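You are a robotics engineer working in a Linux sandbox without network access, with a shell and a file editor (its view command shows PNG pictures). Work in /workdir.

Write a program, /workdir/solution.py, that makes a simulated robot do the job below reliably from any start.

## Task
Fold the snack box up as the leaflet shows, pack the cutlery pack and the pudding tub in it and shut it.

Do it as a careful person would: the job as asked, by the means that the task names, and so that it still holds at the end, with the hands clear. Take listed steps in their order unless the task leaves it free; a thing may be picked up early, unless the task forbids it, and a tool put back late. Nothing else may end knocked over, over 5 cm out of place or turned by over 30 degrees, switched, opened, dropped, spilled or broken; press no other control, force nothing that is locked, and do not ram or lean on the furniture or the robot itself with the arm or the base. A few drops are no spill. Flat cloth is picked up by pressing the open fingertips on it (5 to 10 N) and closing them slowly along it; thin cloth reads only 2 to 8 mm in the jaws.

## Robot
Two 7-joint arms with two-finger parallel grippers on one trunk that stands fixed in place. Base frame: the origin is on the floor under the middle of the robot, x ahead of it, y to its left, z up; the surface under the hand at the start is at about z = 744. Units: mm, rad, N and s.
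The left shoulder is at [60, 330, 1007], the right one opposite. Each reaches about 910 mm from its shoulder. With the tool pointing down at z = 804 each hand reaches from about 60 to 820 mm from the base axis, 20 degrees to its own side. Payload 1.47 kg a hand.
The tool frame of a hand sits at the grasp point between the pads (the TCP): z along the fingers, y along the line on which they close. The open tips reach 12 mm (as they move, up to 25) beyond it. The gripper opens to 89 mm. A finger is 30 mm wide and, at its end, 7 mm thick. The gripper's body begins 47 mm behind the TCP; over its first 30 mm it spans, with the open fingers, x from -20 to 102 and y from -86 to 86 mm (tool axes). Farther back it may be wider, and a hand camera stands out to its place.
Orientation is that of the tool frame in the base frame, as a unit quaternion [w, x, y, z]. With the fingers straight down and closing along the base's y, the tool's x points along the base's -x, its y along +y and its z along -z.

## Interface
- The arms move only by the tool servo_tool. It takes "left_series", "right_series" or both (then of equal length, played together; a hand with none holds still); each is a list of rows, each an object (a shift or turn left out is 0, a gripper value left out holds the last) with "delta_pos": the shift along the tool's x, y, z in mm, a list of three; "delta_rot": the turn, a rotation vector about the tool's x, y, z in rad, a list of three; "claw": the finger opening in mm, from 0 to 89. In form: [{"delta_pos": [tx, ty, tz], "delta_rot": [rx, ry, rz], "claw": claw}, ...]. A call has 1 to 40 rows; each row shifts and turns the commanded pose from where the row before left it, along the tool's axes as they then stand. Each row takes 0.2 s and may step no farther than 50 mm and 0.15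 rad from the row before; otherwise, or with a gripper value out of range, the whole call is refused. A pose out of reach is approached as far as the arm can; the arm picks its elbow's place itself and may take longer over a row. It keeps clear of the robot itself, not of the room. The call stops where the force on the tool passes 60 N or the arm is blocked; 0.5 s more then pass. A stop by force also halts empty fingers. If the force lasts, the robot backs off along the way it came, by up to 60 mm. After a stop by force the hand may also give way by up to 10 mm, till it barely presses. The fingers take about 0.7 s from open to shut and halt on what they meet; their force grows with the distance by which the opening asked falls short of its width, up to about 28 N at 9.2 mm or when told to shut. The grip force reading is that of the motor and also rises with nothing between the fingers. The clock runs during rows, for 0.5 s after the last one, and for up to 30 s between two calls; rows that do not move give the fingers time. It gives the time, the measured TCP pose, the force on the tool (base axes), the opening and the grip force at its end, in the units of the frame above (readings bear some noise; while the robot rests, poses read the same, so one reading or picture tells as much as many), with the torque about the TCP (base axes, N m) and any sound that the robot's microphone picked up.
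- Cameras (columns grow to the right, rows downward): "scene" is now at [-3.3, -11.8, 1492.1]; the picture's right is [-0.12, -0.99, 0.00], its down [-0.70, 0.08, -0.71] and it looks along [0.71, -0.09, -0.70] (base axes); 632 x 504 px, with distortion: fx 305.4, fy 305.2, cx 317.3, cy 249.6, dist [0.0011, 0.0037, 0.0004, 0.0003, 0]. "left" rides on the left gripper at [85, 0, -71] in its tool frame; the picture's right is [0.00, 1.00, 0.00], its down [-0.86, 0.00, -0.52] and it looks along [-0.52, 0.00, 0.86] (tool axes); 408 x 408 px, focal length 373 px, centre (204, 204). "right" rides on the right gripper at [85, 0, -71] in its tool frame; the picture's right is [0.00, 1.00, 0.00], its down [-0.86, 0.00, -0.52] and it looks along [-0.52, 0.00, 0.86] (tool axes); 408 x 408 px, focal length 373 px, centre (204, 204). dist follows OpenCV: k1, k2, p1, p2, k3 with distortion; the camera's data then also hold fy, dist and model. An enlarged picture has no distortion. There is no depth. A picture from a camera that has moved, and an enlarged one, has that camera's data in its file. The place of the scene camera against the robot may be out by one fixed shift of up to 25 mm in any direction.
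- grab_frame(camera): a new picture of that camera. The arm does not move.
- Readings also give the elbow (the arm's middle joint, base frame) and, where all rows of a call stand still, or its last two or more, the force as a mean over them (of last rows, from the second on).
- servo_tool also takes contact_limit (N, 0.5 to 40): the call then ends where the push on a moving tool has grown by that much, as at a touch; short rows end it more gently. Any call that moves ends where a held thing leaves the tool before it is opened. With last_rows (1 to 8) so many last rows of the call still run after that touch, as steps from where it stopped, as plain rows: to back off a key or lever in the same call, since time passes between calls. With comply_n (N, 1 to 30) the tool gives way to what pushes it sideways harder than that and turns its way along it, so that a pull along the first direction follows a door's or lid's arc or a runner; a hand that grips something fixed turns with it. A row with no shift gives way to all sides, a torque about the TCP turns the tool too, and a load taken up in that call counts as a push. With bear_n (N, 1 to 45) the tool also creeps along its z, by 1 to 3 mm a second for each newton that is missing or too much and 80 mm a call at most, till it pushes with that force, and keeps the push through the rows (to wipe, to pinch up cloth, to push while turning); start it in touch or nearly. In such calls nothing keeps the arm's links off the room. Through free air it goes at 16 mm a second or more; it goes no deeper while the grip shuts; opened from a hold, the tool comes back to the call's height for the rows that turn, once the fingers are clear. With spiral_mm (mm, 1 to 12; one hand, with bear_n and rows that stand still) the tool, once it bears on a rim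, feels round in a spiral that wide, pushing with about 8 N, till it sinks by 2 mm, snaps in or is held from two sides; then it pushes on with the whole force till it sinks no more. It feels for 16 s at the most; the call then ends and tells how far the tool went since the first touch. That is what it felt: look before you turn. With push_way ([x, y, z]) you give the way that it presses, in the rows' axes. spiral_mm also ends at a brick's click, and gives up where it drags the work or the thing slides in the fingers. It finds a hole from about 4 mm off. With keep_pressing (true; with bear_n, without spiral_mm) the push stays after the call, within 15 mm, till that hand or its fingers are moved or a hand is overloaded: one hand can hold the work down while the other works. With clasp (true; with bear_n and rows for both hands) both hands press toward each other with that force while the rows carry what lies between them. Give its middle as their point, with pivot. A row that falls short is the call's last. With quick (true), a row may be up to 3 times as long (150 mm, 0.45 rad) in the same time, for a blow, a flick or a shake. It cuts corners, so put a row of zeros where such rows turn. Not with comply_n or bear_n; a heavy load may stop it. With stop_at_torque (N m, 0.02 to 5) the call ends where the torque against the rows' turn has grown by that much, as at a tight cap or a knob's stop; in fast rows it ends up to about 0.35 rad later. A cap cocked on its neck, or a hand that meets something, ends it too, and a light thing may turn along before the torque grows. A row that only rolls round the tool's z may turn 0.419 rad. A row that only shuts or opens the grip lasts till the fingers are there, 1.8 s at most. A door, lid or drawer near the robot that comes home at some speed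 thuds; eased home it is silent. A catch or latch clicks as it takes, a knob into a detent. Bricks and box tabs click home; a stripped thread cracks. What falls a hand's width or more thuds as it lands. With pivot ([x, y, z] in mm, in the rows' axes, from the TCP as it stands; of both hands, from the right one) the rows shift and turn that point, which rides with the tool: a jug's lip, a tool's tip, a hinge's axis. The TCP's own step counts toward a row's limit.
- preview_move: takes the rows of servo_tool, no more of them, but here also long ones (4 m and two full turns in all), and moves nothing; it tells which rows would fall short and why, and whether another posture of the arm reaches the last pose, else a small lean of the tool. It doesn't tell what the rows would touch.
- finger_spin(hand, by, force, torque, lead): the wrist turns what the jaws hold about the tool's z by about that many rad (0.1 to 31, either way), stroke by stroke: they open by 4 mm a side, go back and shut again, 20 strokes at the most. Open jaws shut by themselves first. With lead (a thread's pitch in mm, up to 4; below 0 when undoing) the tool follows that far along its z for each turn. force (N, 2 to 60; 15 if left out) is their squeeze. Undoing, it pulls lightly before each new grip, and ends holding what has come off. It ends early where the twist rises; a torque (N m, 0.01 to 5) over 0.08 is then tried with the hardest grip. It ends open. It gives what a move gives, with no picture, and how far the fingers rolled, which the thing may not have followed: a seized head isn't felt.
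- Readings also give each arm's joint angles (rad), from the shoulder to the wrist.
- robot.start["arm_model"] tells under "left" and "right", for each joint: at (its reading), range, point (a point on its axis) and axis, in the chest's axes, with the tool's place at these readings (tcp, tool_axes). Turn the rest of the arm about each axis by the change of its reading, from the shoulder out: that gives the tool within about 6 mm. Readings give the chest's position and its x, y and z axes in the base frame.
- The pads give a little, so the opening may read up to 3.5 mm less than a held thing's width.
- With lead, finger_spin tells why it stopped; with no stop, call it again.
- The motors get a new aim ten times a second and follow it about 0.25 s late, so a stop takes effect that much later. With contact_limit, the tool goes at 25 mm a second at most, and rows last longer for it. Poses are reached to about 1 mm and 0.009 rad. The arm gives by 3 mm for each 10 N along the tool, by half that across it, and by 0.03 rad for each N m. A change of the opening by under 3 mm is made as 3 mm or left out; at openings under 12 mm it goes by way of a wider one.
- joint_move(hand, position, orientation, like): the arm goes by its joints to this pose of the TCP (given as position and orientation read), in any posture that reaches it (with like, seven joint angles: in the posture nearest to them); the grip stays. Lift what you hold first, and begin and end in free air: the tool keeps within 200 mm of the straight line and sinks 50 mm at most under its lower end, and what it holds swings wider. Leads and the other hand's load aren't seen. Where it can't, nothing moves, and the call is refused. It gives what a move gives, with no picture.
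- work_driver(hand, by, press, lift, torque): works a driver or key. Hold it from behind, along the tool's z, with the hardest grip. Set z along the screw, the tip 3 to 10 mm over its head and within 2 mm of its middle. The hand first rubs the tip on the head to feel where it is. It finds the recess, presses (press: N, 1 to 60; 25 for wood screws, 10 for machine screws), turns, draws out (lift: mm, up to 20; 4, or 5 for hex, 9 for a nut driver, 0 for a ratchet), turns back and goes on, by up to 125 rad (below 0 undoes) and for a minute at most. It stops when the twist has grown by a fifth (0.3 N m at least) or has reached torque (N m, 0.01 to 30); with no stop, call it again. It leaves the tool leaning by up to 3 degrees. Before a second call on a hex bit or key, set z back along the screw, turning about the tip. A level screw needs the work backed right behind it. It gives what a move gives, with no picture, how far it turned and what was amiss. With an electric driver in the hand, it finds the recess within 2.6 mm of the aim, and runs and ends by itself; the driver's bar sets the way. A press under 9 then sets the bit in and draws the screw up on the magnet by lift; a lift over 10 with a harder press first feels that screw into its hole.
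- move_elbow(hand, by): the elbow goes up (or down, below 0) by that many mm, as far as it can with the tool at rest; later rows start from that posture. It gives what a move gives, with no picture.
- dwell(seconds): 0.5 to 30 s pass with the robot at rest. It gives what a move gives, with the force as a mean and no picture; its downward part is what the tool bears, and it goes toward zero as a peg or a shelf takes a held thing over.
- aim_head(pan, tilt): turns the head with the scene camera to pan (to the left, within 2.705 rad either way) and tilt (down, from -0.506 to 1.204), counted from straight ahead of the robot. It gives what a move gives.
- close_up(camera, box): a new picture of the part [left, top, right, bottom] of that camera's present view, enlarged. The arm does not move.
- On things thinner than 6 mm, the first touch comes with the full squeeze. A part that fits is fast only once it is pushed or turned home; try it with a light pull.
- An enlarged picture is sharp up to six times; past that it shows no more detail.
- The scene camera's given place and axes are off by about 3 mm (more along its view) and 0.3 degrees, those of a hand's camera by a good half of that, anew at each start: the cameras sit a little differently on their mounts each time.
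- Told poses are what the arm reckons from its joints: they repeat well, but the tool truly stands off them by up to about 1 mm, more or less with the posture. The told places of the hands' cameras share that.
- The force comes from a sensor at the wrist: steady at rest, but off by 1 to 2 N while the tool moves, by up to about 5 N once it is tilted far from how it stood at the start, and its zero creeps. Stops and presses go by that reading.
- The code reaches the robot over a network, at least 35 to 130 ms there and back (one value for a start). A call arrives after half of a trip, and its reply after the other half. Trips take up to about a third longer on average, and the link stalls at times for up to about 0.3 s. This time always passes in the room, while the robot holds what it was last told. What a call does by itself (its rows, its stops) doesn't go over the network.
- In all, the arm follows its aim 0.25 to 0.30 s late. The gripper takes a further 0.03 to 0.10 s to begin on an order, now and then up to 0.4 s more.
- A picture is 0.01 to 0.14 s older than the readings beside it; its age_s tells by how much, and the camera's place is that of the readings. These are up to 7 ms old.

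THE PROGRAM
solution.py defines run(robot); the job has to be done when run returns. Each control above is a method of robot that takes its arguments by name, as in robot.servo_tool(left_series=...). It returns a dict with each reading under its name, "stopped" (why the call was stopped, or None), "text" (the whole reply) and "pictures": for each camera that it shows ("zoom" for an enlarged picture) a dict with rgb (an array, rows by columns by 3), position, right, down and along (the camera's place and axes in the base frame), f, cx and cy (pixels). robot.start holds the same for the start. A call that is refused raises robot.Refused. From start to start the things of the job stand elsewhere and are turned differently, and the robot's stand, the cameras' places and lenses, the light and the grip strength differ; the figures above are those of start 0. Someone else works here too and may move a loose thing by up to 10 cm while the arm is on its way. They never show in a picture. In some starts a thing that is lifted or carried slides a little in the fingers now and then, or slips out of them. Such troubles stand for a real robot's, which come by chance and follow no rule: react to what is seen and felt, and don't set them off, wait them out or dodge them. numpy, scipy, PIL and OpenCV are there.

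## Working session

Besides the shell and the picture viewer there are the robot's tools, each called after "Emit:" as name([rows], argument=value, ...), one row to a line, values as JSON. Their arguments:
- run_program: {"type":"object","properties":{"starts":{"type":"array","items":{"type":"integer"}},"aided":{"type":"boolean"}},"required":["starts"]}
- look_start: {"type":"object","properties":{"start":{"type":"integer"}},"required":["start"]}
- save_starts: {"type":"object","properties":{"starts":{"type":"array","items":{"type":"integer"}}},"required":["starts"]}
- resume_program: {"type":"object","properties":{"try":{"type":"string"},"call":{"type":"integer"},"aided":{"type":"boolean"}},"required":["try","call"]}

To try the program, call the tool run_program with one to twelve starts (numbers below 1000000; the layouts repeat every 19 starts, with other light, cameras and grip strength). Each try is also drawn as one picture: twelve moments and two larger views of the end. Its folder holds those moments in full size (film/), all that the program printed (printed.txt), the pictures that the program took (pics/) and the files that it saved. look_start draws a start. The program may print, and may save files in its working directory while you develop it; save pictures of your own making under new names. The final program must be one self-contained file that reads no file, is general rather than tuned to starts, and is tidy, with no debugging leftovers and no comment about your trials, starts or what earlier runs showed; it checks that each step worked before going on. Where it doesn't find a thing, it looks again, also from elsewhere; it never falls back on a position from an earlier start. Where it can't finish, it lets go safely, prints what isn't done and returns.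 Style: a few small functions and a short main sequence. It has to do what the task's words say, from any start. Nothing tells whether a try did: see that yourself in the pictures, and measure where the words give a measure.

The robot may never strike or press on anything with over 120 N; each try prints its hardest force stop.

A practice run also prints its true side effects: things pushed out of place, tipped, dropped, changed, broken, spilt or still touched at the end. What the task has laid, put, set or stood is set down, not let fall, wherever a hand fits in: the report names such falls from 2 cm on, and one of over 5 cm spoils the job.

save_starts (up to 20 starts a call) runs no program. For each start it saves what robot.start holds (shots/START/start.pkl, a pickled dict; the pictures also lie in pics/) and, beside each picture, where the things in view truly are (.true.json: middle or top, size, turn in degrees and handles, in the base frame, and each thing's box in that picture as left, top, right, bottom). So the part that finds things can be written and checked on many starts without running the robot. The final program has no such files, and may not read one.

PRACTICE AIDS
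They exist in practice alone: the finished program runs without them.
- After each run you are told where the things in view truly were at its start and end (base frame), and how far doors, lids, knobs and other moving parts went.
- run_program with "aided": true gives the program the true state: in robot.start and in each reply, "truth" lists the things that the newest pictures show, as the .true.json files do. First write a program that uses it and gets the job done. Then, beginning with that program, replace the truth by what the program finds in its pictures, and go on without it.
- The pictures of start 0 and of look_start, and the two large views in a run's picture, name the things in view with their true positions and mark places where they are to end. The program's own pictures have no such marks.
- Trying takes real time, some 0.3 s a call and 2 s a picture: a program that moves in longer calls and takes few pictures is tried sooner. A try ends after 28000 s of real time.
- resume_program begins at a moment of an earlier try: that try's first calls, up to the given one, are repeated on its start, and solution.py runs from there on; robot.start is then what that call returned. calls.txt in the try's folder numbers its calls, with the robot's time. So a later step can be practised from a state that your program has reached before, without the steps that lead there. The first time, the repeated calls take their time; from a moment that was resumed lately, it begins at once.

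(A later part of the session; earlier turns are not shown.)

```bash
cd /workdir; cat src/c_rig.py src/d_eyes.py src/e_placing.py
```

```text
# ---------------------------------------------------------------- moving

SHOULDER = {side: vec(60, -330 * side, 1007) for side in SIDES}
WRIST = 225
PARK = tip_at((290, -40, 200), out=15, camera=90, claw=30)


def lean_and_roll(R, side):
    """Splits tool axes into a lean and a camera bearing that never crosses the wrist's end stop."""
    axis = np.cross(-Z, R[:, 2])
    size = np.linalg.norm(axis)
    lean = axis * math.degrees(math.atan2(size, -R[2, 2])) / max(size, 1e-9)
    return vec(*lean[:2], 35 * side + wrap(bearing(rot(lean, -1) @ R[:, 0]) - 35 * side))


def between(side, start, goal, step, turn):
    """Evenly spaced poses from start to goal, at most step mm and turn degrees apart."""
    a, b = lean_and_roll(start.R, side), lean_and_roll(goal.R, side)
    swing = np.linalg.norm((b - a)[:2]) + abs(b[2] - a[2])
    count = math.ceil(max(np.linalg.norm(goal.p - start.p) / step, swing / turn, 1))
    for share in np.arange(1, count + 1) / count:
        *lean, roll = a + (b - a) * share
        yield Pose(start.p + (goal.p - start.p) * share, rot(vec(*lean, 0), 1) @ upright(roll), goal.claw)


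def servo_row(start, goal):
    return {"delta_pos": (start.R.T @ (goal.p - start.p)).tolist(),
            "delta_rot": turn_between(start.R, goal.R).tolist(), "claw": float(goal.claw)}


class Arms:
    """Both arms. Poses and forces are given in the box frame, mirrored for the left hand."""

    def __init__(self, robot, frame):
        self.robot, self.frame, self.readings, self.clicks = robot, frame, robot.start, 0
        self.aim = {side: self.measured(side) for side in SIDES}

    def call(self, tool, **arguments):
        self.readings = getattr(self.robot, tool)(**arguments)
        self.clicks += str(self.readings.get("heard")).count("click")
        return self.readings["stopped"]

    def reading(self, side, name):
        return self.readings[f"{NAME[side]}_{name}"]

    def measured(self, side):
        R = Rotation.from_quat(np.roll(self.reading(side, "orientation"), -1)).as_matrix()
        return Pose(vec(*self.reading(side, "position")), R, np.clip(self.reading(side, "gripper_width"), 0, 89))

    def to_base(self, side, pose):
        axes = self.frame[1] * vec(side, 1, 1)
        return Pose(self.frame[0] + axes @ pose.p, axes @ pose.R * vec(1, side, 1), pose.claw)

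    def to_box(self, side, pose):
        axes = (self.frame[1] * vec(side, 1, 1)).T
        return Pose(axes @ (pose.p - self.frame[0]), axes @ pose.R * vec(1, side, 1), pose.claw)

    def pose(self, side):
        return self.to_box(side, self.measured(side))

    def force(self, side):
        return vec(*self.reading(side, "wrist_force")) @ self.frame[1] * vec(side, 1, 1)

    def upper_arm(self, side):
        """Points that enclose the arm from the shoulder to the elbow."""
        corners = vec(*itertools.product((-100, 100), repeat=3))
        return np.vstack([SHOULDER[side] + corners, self.reading(side, "elbow") + corners])

    def play(self, series, **options):
        """Plays equally long lists of base-frame poses; tells whether a touch ended them."""
        while all(series.values()):
            rows = {f"{NAME[side]}_series": list(map(servo_row, [self.aim[side], *poses], poses[:40]))
                    for side, poses in series.items()}
            stopped = self.call("servo_tool", **rows, **options)
            if stopped:
                self.aim = {side: self.measured(side) for side in SIDES}
                return stopped
            self.aim.update({side: poses[:40][-1] for side, poses in series.items()})
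            series = {side: poses[40:] for side, poses in series.items()}
        for side in series:
            if np.linalg.norm(self.measured(side).p - self.aim[side].p) > 25:
                self.aim[side] = self.measured(side)
                return f"the {NAME[side]} hand fell short"
        return None

    def waypoints(self, side, goals, step, turn):
        return [pose for a, b in zip([self.aim[side], *goals], goals) for pose in between(side, a, b, step, turn)]

    def move(self, side, *path, step=40, turn=8):
        """Moves one hand through the poses; goes on after card has sprung off the fingers or the arm has lagged."""
        goals, other = [self.to_base(side, pose) for pose in path], self.aim[-side]
        for _ in range(3):
            goals = self.waypoints(side, goals, step, turn)
            stopped = self.play({side: goals})
            if not stopped:
                return
            if "left the tool" in stopped:
                self.play({-side: [other]})
                goals = goals[int(re.search(r"\d+|$", stopped).group() or 1) - 1:]
            elif "fell short" in stopped and np.linalg.norm(goals[-1].p - self.aim[side].p) < 90:
                goals = goals[-1:]
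            else:
                break
        raise Setback(stopped)

    def approach(self, side, *path):
        """Moves through free air and takes out the error that is left at the end."""
        self.move(side, *path, path[-1])
        self.aim[side] = self.measured(side)

    def grip(self, side, claw):
        self.play({side: [self.aim[side]._replace(claw=claw)]})
        return self.reading(side, "gripper_width")

    def wait(self, seconds):
        self.call("dwell", seconds=seconds)

    def parking(self, side):
        """A pose beside the box, not so near the robot that the elbow would stick out behind."""
        pose = self.to_base(side, PARK)
        return self.to_box(side, shifted(pose, max(0, 410 - pose.p[0])))

    def park(self, side, *path):
        self.move(side, *path, self.parking(side))
        self.take_posture(side, self.aim[side])

    def take_posture(self, side, goal):
        """Goes to a base-frame pose by the joints, and ends with the elbow up."""
        ahead = bearing(drawn_back(goal, WRIST).p - SHOULDER[side])
        like = np.radians([side * ahead, 10, 0, 120, 0, 50, side * (ahead - lean_and_roll(goal.R, side)[2])])
        stopped = self.call("joint_move", hand=NAME[side], position=goal.p.tolist(), like=like.tolist(),
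                            orientation=np.roll(Rotation.from_matrix(goal.R).as_quat(), 1).tolist())
        self.aim[side] = self.measured(side)
        require(not stopped, stopped)

    def feel_way(self, side, *path, step=4):
        """Moves slowly through the poses; tells whether the hand met something on the way."""
        return self.play({side: self.waypoints(side, [self.to_base(side, pose) for pose in path], step, 2)}, contact_limit=5)

    def press(self, side, pose, force, done=lambda: False):
        """Lowers the fingertips onto a pose until they bear straight down with about that force."""
        self.approach(side, shifted(pose, u=15, z=60), shifted(pose, z=14))
        zero, offset = self.force(side), vec(0, 0, 3)
        while self.pose(side).p[2] > pose.p[2] - 8 and offset[2] > -45:
            self.move(side, shifted(pose, *offset), step=4)
            error = self.force(side) - zero - force * Z
            if error[2] > -0.15 * force or done():
                return
            offset += np.clip(0.5 * error, -4, 4)
        raise Setback("there was nothing to press on")

    def lift_off(self, side):
        clear = shifted(self.pose(side), z=12, claw=self.aim[side].claw)
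        self.move(side, clear, step=6)
        self.park(side, shifted(clear, u=30, z=100))

    def let_go(self):
        """Frees both hands from whatever they touch and parks them, as far as the arms can."""
        self.aim = {side: self.measured(side) for side in SIDES}
        for side in SIDES:
            with suppress(Setback, self.robot.Refused):
                self.grip(side, min(self.aim[side].claw + 14, 89))
                self.move(side, drawn_back(self.pose(side), 70), step=10)
        for side in SIDES:
            with suppress(Setback, self.robot.Refused):
                self.move(side, shifted(self.pose(side), z=max(0, PARK.p[2] - self.pose(side).p[2])), self.parking(side))
            with suppress(Setback, self.robot.Refused):
                self.take_posture(side, self.to_base(side, self.parking(side)))



ROUGH_TABLE_Z = 744
WORKSPACE = vec(*((x, y, ROUGH_TABLE_Z) for x, y in ((400, -700), (850, -700), (850, 200), (400, 200))))


class Eyes:
    """Keeps track of the table, and of the place and the creases of the box."""

    def __init__(self, robot, arms):
        self.robot, self.arms = robot, arms
        self.box, self.bias, self.loose = None, dict.fromkeys((*PLACE, "z"), 0), []

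    def picture(self, camera):
        return View(self.robot.grab_frame(camera=camera)["pictures"][camera])

    def close_up(self, points):
        pixels, size = self.scene.project(points), vec(*self.scene.rgb.shape[1::-1])
        corners = [*np.clip(pixels.min(0) - 12, 0, size - 40), *np.clip(pixels.max(0) + 12, 40, size)]
        return View(self.robot.close_up(camera="scene", box=list(map(int, corners)))["pictures"]["zoom"])

    def survey(self, z):
        """Finds the table and the flat blank; tells whether the blank was in plain view."""
        view = self.scene = self.picture("scene")
        self.palette = Palette(view, view.cover([WORKSPACE]) > 0)
        evidence = self.palette.evidence(view)
        self.table = table_outline(view, evidence, z)
        evidence *= view.cover([self.table])
        self.box = self.fit(find_blank(view, evidence, z), view, evidence)
        self.map_table()
        return cv2.mean(evidence, view.cover(outlines(self.box).values()))[0] > 0.5

    def map_table(self):
        """Maps how far each spot of the table is from its edge and from things other than the box."""
        view = self.picture("scene")
        evidence, in_table = self.palette.evidence(view), view.cover([self.table])
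        box = view.cover(outlines(self.biased(self.box, 1)).values())
        clutter = (evidence > 0.3) & ~cv2.dilate(box, None, iterations=3)
        self.backdrop = cv2.erode(in_table & ~clutter, None, iterations=2)
        taken = in_table & (evidence > -0.5) & ~(box & (evidence > 0.1)) & ~view.cover(map(self.arms.upper_arm, SIDES))
        self.depth = signed_distance(floor_plan([self.table]))
        self.room = -signed_distance(opened(view.from_above(taken, self.table[0, 2]), 5))

    def fit(self, box, view, evidence, creases=(), **steps):
        smooth = cv2.GaussianBlur(evidence, (0, 0), 2)

        def score(state):
            return overlap(state, view, smooth)

        for crease in creases:
            trials = [{**box, crease: angle} for angle in range(0, 111, 10)]
            box = max(trials, key=lambda state: score(state) - 2 * abs(state[crease] - 90))
        return climb(score, box, {"x": 16, "y": 16, "yaw": 6, **steps, **dict.fromkeys(self.loose, 12)})

    def scene_evidence(self):
        flat = {**self.box, **dict.fromkeys(PANELS, 0)}
        view = self.close_up(np.vstack([*outlines(flat).values(), *outlines(self.box).values()]))
        pixels = np.dstack(np.indices(view.rgb.shape[:2])[::-1])
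        backdrop = self.scene.from_above(self.backdrop, 0, view.on_level(pixels, 0)[..., :2])
        return view, self.palette.evidence(view) * backdrop

    def hand_evidence(self, side):
        view = self.picture(NAME[side])
        card = view.rgb[view.cover(outlines(self.box).values()) > 0]
        view.rgb /= np.exp(np.insert(np.median(self.palette.tint(card), 0) - self.palette.tints[2], 1, 0))
        return view, self.palette.evidence(view)

    def biased(self, box, sign):
        return {key: value + sign * self.bias.get(key, 0) for key, value in box.items()}

    def glance(self, *creases):
        return self.biased(self.fit(self.biased(self.box, 1), *self.scene_evidence(), creases), -1)

    def look(self, *creases):
        """Measures the box anew with the scene camera, searching widely for the creases just folded."""
        self.loose += [crease for crease in creases if crease not in self.loose]
        for _ in range(4):
            before, self.box = self.box, self.glance(*creases)
            if (np.abs(place_of(self.box) - place_of(before)) < (10, 10, 3)).all():
                break
        self.arms.frame = box_frame(self.box)
        return self.box

    def check(self, *creases):
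        """Looks at a box that a hand has lined up; a shift within the camera's error is not believed."""
        place = place_of(self.box)
        if (np.abs(place_of(self.look(*creases)) - place) < (5, 5, 1.5)).all():
            self.box.update(zip(PLACE, place))
            self.arms.frame = box_frame(self.box)
        return self.box

    def settle(self, angle, *creases):
        """Notes creases whose angle is known, so that they are no longer fitted."""
        self.box.update(dict.fromkeys(creases, angle))
        self.loose = [crease for crease in self.loose if crease not in creases]

    def spot(self, thing, around, reach, height):
        """Looks for a thing whose top is that high over the table in one part of the scene."""
        shift = vec(self.bias["x"], self.bias["y"], self.bias["z"])
        view = self.close_up(around + shift + reach * vec(X, Y, -X, -Y))
        found = find_mark(view, self.palette, thing, self.box["z"] + height + shift[2])
        if found and cv2.pointPolygonTest(self.table[:, :2].copy(), tuple(found[0][:2]), False) > 0:
            return found[0] - shift, found[1]
        return None


# ---------------------------------------------------------------- laying the blank out

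AHEAD = box_frame(flat_blank(400, -165, ROUGH_TABLE_Z, -90))
ASIDE = {RIGHT: tip_at((200, -560, 1000), out=20, front=5, camera=0, claw=30),
         LEFT: tip_at((275, 205, 870), out=20, front=-5, camera=0, claw=30)}
TOUCH = 15
NOTCHES = vec((165, 70, 1), (165, -70, -1), (133, 131, 0))  # u, v and the way along v in which a notch is open


def clear_view(arms):
    for side in SIDES:
        arms.take_posture(side, ASIDE[side])


def survey(arms, eyes):
    clear_view(arms)
    for pan in (-0.25, -0.7, 0.2):
        arms.call("aim_head", pan=pan, tilt=0.9)
        if eyes.survey(ROUGH_TABLE_Z):
            return
    raise Setback("the blank is not in view")


def spots(points, places):
    """Points of the box frame for each of many places (x, y, yaw), as complex numbers."""
    return places[:, :2] @ [[1], [1j]] + np.exp(1j * np.radians(places[:, 2:])) * (points[:, :2] @ [1, 1j])


def sample(eyes, plan, points, places):
    """The values of a map of the table under the points, for each place."""
    cells = (spots(points, places + place_of(eyes.bias)) - complex(*GRID[0, 0])) / CELL
    return map_coordinates(plan, [cells.real, cells.imag], order=1, mode="nearest")


def rim(eyes):
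    """Points along the edges of all panels as they now stand, in the box frame."""
    shapes = outlines({**eyes.box, **dict.fromkeys(PLACE, 0)}).values()
    return np.vstack([np.linspace(a, b, 6) for shape in shapes for a, b in zip(shape, np.roll(shape, 1, 0))])


def clearance(eyes):
    """How far each point of the blank's rim now is from other things."""
    return sample(eyes, eyes.room, rim(eyes), place_of(eyes.box)[None])[0]


def excess(value):
    return np.maximum(value, 0)


def clash(eyes, points, places, margin=35):
    """A penalty for lying close to other things or too far over the table's edge."""
    room = sample(eyes, eyes.room, points, places).min(1)
    depth = sample(eyes, eyes.depth, PANELS["base"].outline, places).min(1)
    return 3 * excess(8 - room) + excess(margin - room) ** 2 / 60 + 3 * excess(10 - depth)


def distance_to(shoulder, points):
    return np.abs(points - complex(*shoulder[:2]))


def strain(poses, places):
    """A penalty for wrists that would be too far from their shoulders or too near the robot."""
    cost = 0
    for side, pose in poses:
        u, v, z = drawn_back(pose, WRIST).p
        wrist = spots(vec((side * u, v)), places)[:, 0]
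        own, other = distance_to(SHOULDER[side], wrist), distance_to(SHOULDER[-side], wrist)
        reach = np.hypot(own, ROUGH_TABLE_Z + z - SHOULDER[side][2])
        cost += sum(excess(value) ** 2 for value in (reach - 685, 215 - own, 240 - other, 165 - wrist.real)) / 60
    return cost


def jut(eyes, places):
    """How far the front wall juts out over the table's edge where it is lifted."""
    return -sample(eyes, eyes.depth, vec((-70, -120)), places)[:, 0]


def edge_strain(places):
    return strain(((LEFT, at_front_wall(0, 70, 8, 22)), (RIGHT, BASE_HOLD)), places)


def at_edge(eyes, places):
    """The cost of places for raising the front wall.

    Parts of the blank that touch another thing are moved as little as possible, as it may ride along.
    """
    points, gaps = rim(eyes), clearance(eyes)
    travel = np.abs(spots(points, places) - spots(points, place_of(eyes.box)[None]))
    return (0.02 * np.abs(places[:, 1] + 170) + 0.1 * np.abs(places[:, 2] + 98) + (jut(eyes, places) - 30) ** 2 / 20
            + 0.02 * travel.mean(1) + 0.12 * (travel * (gaps < TOUCH)).max(1)
            + edge_strain(places) + clash(eyes, points[gaps > 30], places))


def in_reach(eyes, places):
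    """The cost of places for the folds that are still to come."""
    either_hand = ON_WALL, PINCH, BACK_EAR_PATH[0], front_grip(8), at_side_wall(50, 48)
    poses = [(RIGHT, lid_grip(80)), *itertools.product(SIDES, either_hand)]
    if eyes.box["back"]:
        poses += [(LEFT, berth_of(TUB, TUB_PITCH))]
    else:
        poses += [(LEFT, BACK_HOLD), (RIGHT, under_wing(9)), (RIGHT, lid_grip(62))]
    depth = sample(eyes, eyes.depth, vec((-100, -CREASE), (100, -CREASE), (-204, 30)), places).min(1)
    return (0.03 * np.linalg.norm(places[:, :2] - (510, -170), axis=1) + 0.3 * np.abs(places[:, 2] + 98)
            + excess(60 - depth) ** 2 / 60 + strain(poses, places) + clash(eyes, rim(eyes), places, 45))


def route(eyes, goal):
    """Closely spaced places that lead the blank to the goal, bent away from other things like an elastic band."""
    start = place_of(eyes.box)
    places = np.linspace(start, goal, 1 + math.ceil(np.abs((goal - start) / (25, 25, 7)).max()))
    swerves = vec(*itertools.product(range(-20, 21, 2), range(-20, 21, 2), [0]))
    free_rim = rim(eyes)[clearance(eyes) > 30]
    for _, k in itertools.product(range(15), range(1, len(places) - 1)):
        options = (places[k - 1] + places[k + 1]) / 2 + swerves
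        places[k] = options[(clash(eyes, free_rim, options, 45) + (swerves ** 2).sum(1) / 12).argmin()]
    travel = np.append(0, np.linalg.norm(np.diff(places, axis=0) * (1, 1, 3), axis=1).cumsum())
    marks = np.linspace(0, travel[-1], 2 + int(travel[-1] / 4))
    return np.column_stack([np.interp(marks, travel, column) for column in places.T])


def lean_to_reach(distance):
    return math.degrees(math.asin(np.clip((distance - 695) / 235, 0, 0.7)))


def fingertip_track(side, track, z):
    """Base-frame poses of the closed fingers along a track on the table, leaning toward the shoulder."""
    def pose(point):
        way = SHOULDER[side] - point
        lean = np.interp(np.linalg.norm(way[:2]), (400, 600, 810, 860), (12, 30, 30, 45))
        return turned(tip_at(point, lean, spot=(-15, 0)), point, Z, bearing(way))

    return [pose(vec(point.real, point.imag, z)) for point in track]


def feel_table(arms, eyes):
    arms.frame, track = AHEAD, spots(vec((0, 0)), place_of(eyes.box)[None])[0]
    pose = arms.to_box(RIGHT, *fingertip_track(RIGHT, track, eyes.box["z"] + CARD))
    arms.approach(RIGHT, shifted(pose, z=130), shifted(pose, z=26))
    require(arms.feel_way(RIGHT, shifted(pose, z=-28), step=1.5), "the table was not felt")
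    z = eyes.box["z"] + arms.pose(RIGHT).p[2] - pose.p[2]
    arms.move(RIGHT, shifted(pose, z=140))
    arms.take_posture(RIGHT, ASIDE[RIGHT])
    eyes.survey(z)
    calibrate(arms, eyes)


def choose_notches(eyes, places):
    """A notch in the blank's rim for each hand, from which it can push the blank through the places."""
    def cost(side, notch):
        track, depth, open_way = spots(notch, places), sample(eyes, eyes.depth, notch, places), notch[0, 2]
        own, other = distance_to(SHOULDER[side], track), distance_to(SHOULDER[-side], track)
        moves = np.diff(spots(vec((120 * side, 0)), places)[:, 0]) / np.exp(1j * np.radians(places[1:, 2]))
        return ((excess(moves.imag * open_way).sum() if open_way else 38)
                + excess(own.max() - 780) ** 2 / 25 + excess(350 - own.min()) + 2 * excess(330 - other.min())
                + 10 * excess(15 - depth[0, 0]) + 3 * excess(10 - depth.min())
                + 4 * excess(40 - sample(eyes, eyes.room, notch, places).min()))

    pairs = (vec(right, left * (-1, 1, 1)) for right, left in itertools.product(NOTCHES, repeat=2))
    return min(pairs, key=lambda pair: sum(map(cost, SIDES, pair[:, None]))
               + excess(150 - np.diff(spots(pair, places)).imag.min()))


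def drag(arms, eyes, places):
    """Slides the blank through the places, caged between two fingertips that bear on the table."""
    arms.frame, series = AHEAD, {}
    for side, track in zip(SIDES, spots(choose_notches(eyes, places), places).T):
        overrun = track[-1] + vec(4, 7, 10) * np.exp(1j * np.angle(track[-1] - track[-2]))
        poses = fingertip_track(side, np.append(track, overrun), eyes.box["z"])
        arms.take_posture(side, shifted(poses[0], z=140))
        arms.press(side, arms.to_box(side, poses[0]), 11)
        series[side] = [shifted(pose, z=arms.aim[side].p[2] - poses[0].p[2]) for pose in poses]
    stopped = arms.play(series)
    require(not stopped, stopped)
    arms.play({side: [shifted(series[side][-1], z=z) for z in (6, 15, 50, 95, 140)] for side in SIDES})
    clear_view(arms)


def overview(arms, eyes):
    clear_view(arms)
    eyes.look()
    eyes.map_table()


def best_place(eyes, cost):
    places = vec(*itertools.product(range(280, 641, 6), range(-460, 21, 15), range(-120, -69, 5)))
    return places[cost(eyes, places).argmin()]


def slide_to_edge(arms, eyes):
    overview(arms, eyes)
    goal = best_place(eyes, at_edge)
    for tries in range(4):
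        here = place_of(eyes.box)[None]
        at_ease = edge_strain(here) < edge_strain(goal[None]) + 5 + 10 * tries ** 2
        if at_ease and 17 < jut(eyes, here) < 70 and (np.abs(goal - here) < (40, 40, 10)).all():
            return get_ready(arms, eyes)
        drag(arms, eyes, route(eyes, goal))
        eyes.box.update(zip(PLACE, goal))
        eyes.look()
    raise Setback("the blank does not follow the fingers")


def get_ready(arms, eyes):
    calibrate(arms, eyes)
    arms.frame = box_frame(eyes.box)
    for side in SIDES:
        arms.take_posture(side, arms.to_base(side, arms.parking(side)))


def calibrate(arms, eyes):
    """Measures the scene camera's error against a hand camera, whose own error cancels between opposite views."""
    arms.frame, fits = box_frame({**eyes.box, "yaw": -90}), []
    for camera in (180, 0):
        arms.approach(RIGHT, tip_at((115 * cos(camera), 30, 250), camera=camera, claw=89))
        fits.append(eyes.fit(eyes.box, *eyes.hand_evidence(RIGHT)))
    arms.take_posture(RIGHT, ASIDE[RIGHT])
    require(np.abs(place_of(fits[0]) - place_of(fits[1])).max() < 15, "the blank moved while it was measured")
    seen = eyes.fit(eyes.biased(eyes.box, 1), *eyes.scene_evidence(), size=0.03)
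    seen.update(zip("xyz", eyes.scene.position + (box_frame(seen)[0] - eyes.scene.position) / seen["size"]))
    eyes.box.update({key: (fits[0][key] + fits[1][key]) / 2 for key in PLACE})
    eyes.bias = {key: seen[key] - eyes.box[key] for key in eyes.bias}
```

```bash
cd /workdir; cat src/f_tray.py src/h_lid.py src/i_main.py
```

```text
# ---------------------------------------------------------------- folding the tray

def front_grip(lean):
    return turned(tip_at((42, -CREASE, 20), out=30), (0, -CREASE, 0), X, lean)


def take_front_wall(arms, side, lean):
    grip = front_grip(lean)
    arms.approach(side, shifted(grip, u=30, v=-10, z=130, claw=40), shifted(grip, z=60, claw=40))
    arms.move(side, shifted(grip, claw=40), step=15)
    require(0.8 < arms.grip(side, 0) < 5, "the front wall is not in the jaws")


def free_front_wall(arms, side):
    arms.grip(side, 26)
    arms.park(side, shifted(front_grip(3), z=55, claw=26), shifted(front_grip(3), u=30, v=-15, z=130, claw=26))


def hold_board(arms, eyes):
    """Holds the board down with the left hand, on the bare part between the pack and the tub."""
    (middle, direction), (tub, _) = (search_table(arms, eyes, thing) for thing in (PACK, TUB))
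    across = rot(Z, direction) @ Y
    x, y, _ = middle + 55 * np.sign((tub - middle) @ across) * across
    pose, = fingertip_track(LEFT, [complex(x, y)], eyes.box["z"] + BOARD)
    arms.take_posture(LEFT, shifted(pose, z=140))
    arms.press(LEFT, arms.to_box(LEFT, pose), 4)


def tow(arms, eyes):
    """Slides the blank by its standing front wall to where both hands can work on it best."""
    grips = []
    take_front_wall(arms, RIGHT, 6)
    for place in route(eyes, best_place(eyes, in_reach))[::-3][::-1]:
        eyes.box.update(zip(PLACE, place))
        arms.frame = box_frame(eyes.box)
        grips.append(arms.to_base(RIGHT, front_grip(6)))
    arms.move(RIGHT, *(arms.to_box(RIGHT, grip) for grip in grips), step=15, turn=4)
    free_front_wall(arms, RIGHT)
    require(np.abs(place_of(eyes.box) - place_of(eyes.look())).max() < 15, "the blank did not follow the hand")


def bring_in_reach(arms, eyes):
    overview(arms, eyes)
    pinned = clearance(eyes).min() < TOUCH
    if pinned:
        hold_board(arms, eyes)
    arms.park(RIGHT)
    tow(arms, eyes)
    if pinned:
        arms.lift_off(LEFT)
    clear_view(arms)
    eyes.look()
    get_ready(arms, eyes)


def at_front_wall(angle, radius, lean, past=0):
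    """The side of the closed fingers against the front wall, with the tips reaching past that point."""
    point = 70, -CREASE - radius * cos(angle), radius * sin(angle)
    return drawn_back(tip_at(point, 18, lean, camera=90, spot=(15, 0)), -past)


def spread_hold(u, v, turn):
    """Both fingertips wide apart on the card, so that it can neither slide nor swivel."""
    return turned(tip_at((u, v, CARD), out=38, claw=74, spot=(-15, 0)), (u, v, 0), Z, turn)


BASE_HOLD = spread_hold(0, 68, 12)


def fold_front_wall(arms, eyes):
    """Lifts the front wall where it juts out over the table's edge, and bends it well past upright."""
    slide_to_edge(arms, eyes)
    arms.press(RIGHT, BASE_HOLD, 15)
    start = at_front_wall(0, 70, 8, 22)
    path = [at_front_wall(*point) for point in (
        (0, 56.5, 8, 22), (10, 56.5, 9, 21), (22, 56, 10, 20), (35, 55, 12, 17), (55, 51, 15, 8),
        (80, 45, 18), (100, 45, 20), (120, 45, 22), (135, 45, 24), (149, 45, 25))]
    arms.approach(LEFT, shifted(start, u=40, z=110), shifted(start, z=40))
    arms.move(LEFT, start, *path, step=6)
    arms.wait(10)
    arms.move(LEFT, *path[:4:-1], at_front_wall(65, 45, 16), step=8)
    arms.park(LEFT, at_front_wall(70, 110, 12))
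    arms.lift_off(RIGHT)
    require(eyes.look("front")["front"] > 52, "the front wall does not stand")
    eyes.settle(84, "front")


BACK_HOLD = tip_at((135, 92, CARD), out=48, front=-10, spot=(-15, 0))


def start_back_wall(arms, eyes):
    """Breaks the back crease by swinging the base up while the back wall is held down."""
    if eyes.look("base")["base"] < 15:
        take_front_wall(arms, RIGHT, 6)
        arms.press(LEFT, BACK_HOLD, 9)
        swing = [turned(front_grip(6 + 0.4 * angle), (0, CREASE, 0), X, -angle) for angle in range(0, 81, 10)]
        arms.move(RIGHT, *swing, step=20)
        arms.wait(3)
        arms.move(RIGHT, *swing[:2:-1], step=20)
        arms.grip(RIGHT, 30)
        arms.park(RIGHT, drawn_back(swing[3], 80, claw=30))
        arms.lift_off(LEFT)
    require(eyes.look("base")["base"] > 15, "the back crease has sprung flat")


def under_wing(angle, outward=0):
    """The closed fingers behind the root of the right wing when the back wall stands at that angle."""
    u, front, radius = (np.interp(angle, (50, 80, 115), row) for row in ((106, 103, 101), (0, -17, -8), (124, 119, 112)))
    return tip_at((u + outward, CREASE + radius * cos(angle), radius * sin(angle)), 55, front)


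def lift_lid(arms):
    arms.approach(RIGHT, shifted(under_wing(9, 75), v=-20, z=90), under_wing(9, 65))
    arms.move(RIGHT, *map(under_wing, (9, 20, 35, 50, 65, 80, 95, 110, 118)), step=20)
    arms.wait(3)
    arms.move(RIGHT, under_wing(100), under_wing(80), under_wing(62, 8), step=8)
    arms.park(RIGHT, under_wing(55, 110))


def lid_grip(angle):
    """The jaws on the lid's corner, across the right wing, when the back wall stands at that angle."""
    return turned(tip_at((79, CREASE, 160), 66, spot=(-15, 0)), (0, CREASE, CARD), X, angle - 90)


def fold_back_wall(arms, eyes):
    """Lifts the lid until the back wall stands by itself, then bends that well past upright."""
    arms.press(LEFT, spread_hold(199, 8, -33), 22)
    eyes.settle(0, "base")
    if eyes.box["back"] < 55:
        lift_lid(arms)
    angle = eyes.look("back")["back"]
    require(angle > 50, "the back wall sank down again")
    start = shifted(lid_grip(angle), claw=64)
    arms.approach(RIGHT, swung_out(start, 90), swung_out(start, 45))
    arms.move(RIGHT, start, shifted(lid_grip(angle + 5), claw=30), step=15)
    require(0.8 < arms.grip(RIGHT, 0) < 6, "the lid is not in the jaws")
    swing = [lid_grip(step) for step in range(92, 153, 10)]
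    arms.move(RIGHT, *swing, step=15)
    arms.wait(20)
    arms.move(RIGHT, *swing[::-1], step=15)
    arms.move(RIGHT, *(shifted(lid_grip(90), claw=claw) for claw in range(14, 57, 6)))
    arms.park(RIGHT, drawn_back(lid_grip(90), 90, claw=56))
    arms.lift_off(LEFT)
    require(eyes.look("back")["back"] > 80, "the back wall does not stand")


def on_ear(end, angle):
    """A point on the front (end -1) or back (end +1) ear when that is turned in by the angle."""
    hinge = vec(EAR_CREASE, end * (CREASE + 33 * cos(82)), 33 * sin(82))
    return hinge + 42 * (cos(angle) * X + sin(angle) * vec(0, -end * sin(82), cos(82)))


BACK_EAR_PATH = [tip_at(on_ear(1, angle), out, front, camera, spot=(15, 0)) for angle, out, front, camera in (
    (-35, 60, 0, 205), (5, 60, 3, 205), (30, 56, 18, 210), (70, 46, 30, 206),
    (110, 40, 29, 192), (135, 38, 27, 183), (160, 38, 27, 180))]
FRONT_EAR_PATH = [tip_at(on_ear(-1, angle), 38, spot=(15, 0)) for angle in (-50, 10, 40, 70, 100, 125, 149)]


def turn_ears_in(arms, side):
    for path, ways_in in ((BACK_EAR_PATH, [(90, -20, 50), (35, 0, 10)]), (FRONT_EAR_PATH, [(20, 0, 55), (0, 0, 10)])):
        arms.approach(side, *(shifted(path[0], *way) for way in ways_in))
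        arms.move(side, *path, step=15)
        arms.wait(10)
        arms.move(side, *path[5:2:-1], shifted(path[3], u=30, z=55), step=15)


def at_side_wall(angle, out, radius=107):
    return tip_at((SIDE_CREASE + radius * cos(angle), -18, radius * sin(angle)), out, 20, 90)


def raise_side(arms, eyes, side):
    """Turns the ears in and breaks the side crease, while the other hand tips this side off the table."""
    take_front_wall(arms, -side, 8)
    level, edge, tilt = arms.frame, vec(152 if eyes.box["outer", -side] < 20 else 101, 0, 0), 15
    arms.move(-side, turned(front_grip(8), edge, Y, tilt), step=10, turn=3)
    Q = rot(Y, -side * tilt)
    arms.frame = level[0] + level[1] @ (Q @ edge - edge) * side, level[1] @ Q
    turn_ears_in(arms, side)
    under = at_side_wall(-14, 58, 114)
    arms.move(side, shifted(under, u=50, z=90), shifted(under, u=45, z=20), shifted(under, u=40), under, step=25)
    path = [at_side_wall(*point) for point in ((5, 54), (20, 50), (35, 48), (50, 48), (65, 48), (83, 48))]
    arms.move(side, *path, step=15)
    arms.wait(10)
    arms.move(side, path[4], at_side_wall(40, 50), shifted(at_side_wall(35, 50), u=55, z=40), step=20)
    arms.frame = level
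    arms.park(side)
    arms.move(-side, front_grip(8), front_grip(3), step=10, turn=3)
    free_front_wall(arms, -side)
    eyes.settle(90, ("front ear", side))
    box = eyes.look(("outer", side), ("back ear", side))
    require(box["outer", side] > 30 and box["back ear", side] > 60, "the ears or the side wall sprang back")
    eyes.settle(90, ("back ear", side))


def straighten_back_wall(arms, eyes):
    """Nudges the back wall upright by the lid's corner, so that its ears lie below the side wall's top."""
    def rear_pad(angle, gap=0):
        return tip_at((85, CREASE + 148 * cos(angle) + gap, 148 * sin(angle)), 60, -12, claw=64, spot=(-15, 32))

    push, angle = 91, eyes.box["back"]
    for _ in range(3):
        start, end = rear_pad(angle, 36), rear_pad(88, 32)
        arms.approach(RIGHT, swung_out(start, 100), swung_out(start, 45))
        arms.move(RIGHT, start, *map(rear_pad, np.linspace(angle, push, 4)), step=8)
        arms.wait(5)
        arms.move(RIGHT, end, step=4)
        arms.park(RIGHT, swung_out(end, 100))
        angle = eyes.glance()["back"]
        if angle > 86:
            return
        push += min(89 - angle, 6)
    require(angle > 80, "the back wall leans back")


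def inner_finger(u, z, claw=45):
    return tip_at((u, -18, z), 0, 20, 90, claw, (0, -claw / 2))


def stand_up(arms, side):
    """Stands the straight side wall up and bends its upper half over the ears."""
    start = at_side_wall(33, 25)
    arms.approach(side, shifted(start, u=50, z=90), shifted(start, u=35))
    arms.move(side, start, at_side_wall(50, 18), at_side_wall(65, 5), at_side_wall(72, 0), step=20)
    arms.move(side, *map(inner_finger, (133, 110, 85, 68, 60), (100, 104, 103, 90, 72)), step=12)


def stand_up_again(arms, side):
    """Stands up a side wall that has sprung open, and presses its top strip flat with the upper finger."""
    def lower_finger(u, z, out=66, front=0, claw=24, yaw=-25):
        return turned(tip_at((u, -30, z), out, front, 90, claw, (-15, claw / 2)), (u, -30, z), Z, yaw)

    arms.approach(side, lower_finger(225, 130), lower_finger(175, 40))
    arms.move(side, *map(lower_finger, (135, 120, 98, 97, 95), (40, 46, 49, 42, 31)), step=5)
    arms.wait(10)
    way_over = lower_finger(101, 49), lower_finger(104, 46, 35, 20, 70, -15), lower_finger(105, 49, 15, 20, 48, -5)
    arms.move(side, *way_over, step=5, turn=4)


def roll_down(arms, side):
    zero = arms.force(side)
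    for point in ((60, 60), (60, 50), (63, 35, 41), (68, 22, 36), (79, 20, 24), (90, 20, 13)):
        arms.move(side, inner_finger(*point), step=3)
        require((arms.force(side) - zero)[2] < 12, "the inner wall is caught")


PINCH = tip_at((98.4, -18, 22.5), 0, 20, 90)
ON_WALL = turned(tip_at((96, -5, WALL + CARD), front=20, camera=0, spot=(-15, 0)), (96, -5, 0), Z, 25)
ON_WALL = turned(shifted(ON_WALL, u=-9), (96, 0, WALL), Y, -4)


def pinch_wall(arms, side):
    """Pinches the double wall flat and eases off, so that its tabs drop into their slots."""
    arms.move(side, shifted(PINCH, claw=13), step=1)
    for _ in range(7):
        if arms.grip(side, 0) < 7.5:
            break
        arms.grip(side, 18)
    arms.grip(side, 9)
    arms.grip(side, 30)
    arms.move(side, drawn_back(PINCH, 90, claw=30), step=15)


def press_tabs_home(arms, side):
    arms.move(side, shifted(ON_WALL, u=70, v=-50, z=90))
    arms.press(side, ON_WALL, 25, done=lambda: arms.clicks)
    arms.lift_off(side)
    require(arms.clicks, "the tabs did not click")


def roll_side(arms, eyes, side):
    take_front_wall(arms, -side, 3)
    if side == RIGHT:
        straighten_back_wall(arms, eyes)
    (stand_up_again if eyes.box["inner", side] else stand_up)(arms, side)
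    roll_down(arms, side)
    eyes.settle(55, ("top", side), ("inner", side))
    pinch_wall(arms, side)
    press_tabs_home(arms, side)
    free_front_wall(arms, -side)
    arms.clicks, eyes.box["back"] = 0, 88
    eyes.settle(90, "front", ("outer", side), ("top", side), ("inner", side))
    eyes.look()


# ---------------------------------------------------------------- the lid

LID_V = 61


def fold_flap(arms, eyes):
    """Breaks the flap's crease only so far that its spring will still hold the lid shut."""
    eyes.settle(90, "back")
    take_front_wall(arms, LEFT, 1)
    grip = tip_at((66, LID_V + 1, 208), out=76, camera=0)
    roll = [turned(grip, (0, LID_V + 1, WALL + LID), X, angle) for angle in range(0, 111, 10)]
    arms.approach(RIGHT, drawn_back(grip, 110, claw=60), drawn_back(grip, 50, claw=60))
    arms.move(RIGHT, shifted(grip, claw=60), step=20)
    require(0.8 < arms.grip(RIGHT, 0) < 5, "the flap is not in the jaws")
    arms.move(RIGHT, *roll)
    arms.wait(4)
    arms.move(RIGHT, *roll[:5:-1])
    arms.grip(RIGHT, 20)
    arms.park(RIGHT, drawn_back(roll[6], 120, claw=20))
    free_front_wall(arms, LEFT)
    require(eyes.check("flap")["flap"] > 35, "the flap is not folded")


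def fold_wing(arms, eyes, side):
    """Sweeps the wing round with one finger while the other stays behind the lid."""
    def front_finger(u, ahead):
        claw = max(0, ahead + 3)
        return tip_at((u, LID_V - ahead + claw / 2, 128), out=60, claw=claw, spot=(15, 0))

    take_front_wall(arms, -side, 1)
    path = [front_finger(*point) for point in (
        (137, -22), (137, 4), (130, 22), (112, 33), (94, 38), (78, 37), (67, 30), (60, 20), (59, 11))]
    arms.approach(side, shifted(path[0], u=70, z=40), shifted(path[0], u=30, z=10))
    arms.move(side, *path, step=7)
    arms.wait(10)
    arms.move(side, *path[7:3:-1], step=6)
    arms.park(side, shifted(path[4], u=80, z=35))
    free_front_wall(arms, -side)
    require(eyes.check(("wing", side))["wing", side] > 55, "the wing is not folded in")


def on_lid(lid, radius):
    return vec(-20, CREASE, WALL + 0.5) + rot(X, lid) @ vec(0, CARD / 2, radius)


def astride(lid, flap, along, lean, slack=0):
    """The open jaws with the front fingertip on the flap and the rear one on the lid."""
    tip, across, normal = on_lid(lid, LID + 0.7) + along * rot(X, lid + flap) @ Z, rot(X, lean) @ Y, rot(X, lid) @ Y
    claw = (on_lid(lid, 0) - tip) @ normal / (across @ normal) + slack
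    return tip_at(tip + claw / 2 * across, 22, lean, 0, claw, (15, 0))


def open_lid(arms):
    """Swings a half-shut lid upright again, with the fingers under its flap."""
    hook = [tip_at(on_lid(angle, 128) + 80 * X, out=70) for angle in range(74, -7, -8)]
    arms.approach(RIGHT, shifted(hook[0], u=130, z=40), shifted(hook[0], u=70))
    arms.move(RIGHT, *hook, step=12)
    arms.wait(5)
    arms.move(RIGHT, *hook[:4:-1], step=8)
    arms.park(RIGHT, shifted(hook[5], u=110))


def rear_finger(lid, lean=0):
    return tip_at(on_lid(lid, 80) - 32 * rot(X, lean) @ Y, 22, lean, 0, 64, (15, 0))


def tuck_flap_in(arms):
    """Brings the lid down with the flap squeezed toward it, so that the flap passes behind the front wall."""
    path = [astride(*point) for point in ((0, 52, 34, 0, 24), (0, 62, 36, 0, 22), (2, 88, 39, 0, 18), (20, 98, 40, 3, 10),
                                          (35, 108, 40, 8, 3), (45, 112, 40, 12), (56, 115, 38, 18), (63, 115, 36, 20),
                                          (69, 113, 33, 20), (72, 110, 27, 14), (76, 104, 20, 7))]
    arms.approach(RIGHT, shifted(path[0], u=170, z=70), shifted(path[0], z=60), shifted(path[0], z=35))
    zero = arms.force(RIGHT)
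    arms.move(RIGHT, *path[:3], step=6)
    for pose in *path[3:], rear_finger(82, 5):
        arms.move(RIGHT, pose, step=5)
        require((arms.force(RIGHT) - zero)[2] < 11, "the lid is caught")


def lid_angle(arms, eyes):
    """How far the lid is down, as the right hand's camera sees it from the side."""
    arms.approach(RIGHT, tip_at((170, 0, 190), 25, camera=0, claw=89))
    eyes.settle(90, "lid", "flap", ("wing", RIGHT), ("wing", LEFT))
    return eyes.fit(eyes.box, *eyes.hand_evidence(RIGHT), ["lid"], lid=8)["lid"]


def firm_right_tabs(arms):
    arms.press(RIGHT, TRAY_HOLD, 12)
    arms.lift_off(RIGHT)


def shut_lid(arms, eyes):
    lid = eyes.check("lid", "flap")["lid"]
    arms.press(LEFT, TRAY_HOLD, 12)
    firm_right_tabs(arms)
    if lid < 62:
        if lid > 22:
            open_lid(arms)
        tuck_flap_in(arms)
    else:
        arms.approach(RIGHT, shifted(rear_finger(80), z=90))
    arms.move(RIGHT, rear_finger(87), rear_finger(95), step=2.5)
    arms.wait(15)
    arms.move(RIGHT, rear_finger(84), step=1.5)
    arms.move(RIGHT, shifted(rear_finger(84), u=40, z=110))
    firm_right_tabs(arms)
    arms.lift_off(LEFT)
    lid = lid_angle(arms, eyes)
    arms.park(RIGHT)
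    require(lid > 84, "the lid is not shut")



# ---------------------------------------------------------------- the job

STEPS = (
    ("find the blank", survey),
    ("find the table's height", feel_table),
    ("raise the front wall", fold_front_wall),
    ("slide the blank within easy reach", bring_in_reach),
    ("break the back crease", start_back_wall),
    ("raise the back wall", fold_back_wall),
    ("slide the blank in front of the robot", tow),
    ("turn the left ears in", raise_side, LEFT),
    ("turn the right ears in", raise_side, RIGHT),
    ("lock the right wall", roll_side, RIGHT),
    ("lock the left wall", roll_side, LEFT),
    ("pack the cutlery pack", pack, PACK),
    ("make room for the tub", make_room),
    ("pack the pudding tub", pack, TUB),
    ("fold the tuck flap", fold_flap),
    ("fold the right wing", fold_wing, RIGHT),
    ("fold the left wing", fold_wing, LEFT),
    ("shut the lid", shut_lid),
)


def attempt(arms, eyes, name, step, *details):
    """Tries a step up to three times, letting go and looking again after each setback."""
    for earlier in range(3):
        try:
            if earlier and eyes.box:
                eyes.look()
            step(arms, eyes, *details)
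            return True
        except (Setback, arms.robot.Refused) as setback:
            print(f"Trying to {name}: {setback}.")
            arms.let_go()
    return False


def run(robot):
    arms = Arms(robot, AHEAD)
    eyes = Eyes(robot, arms)
    for index, step in enumerate(STEPS):
        if not attempt(arms, eyes, *step):
            print("Not done:", ", ".join(name for name, *_ in STEPS[index:]))
            return
    print("The snack box is folded, packed and shut.")
```

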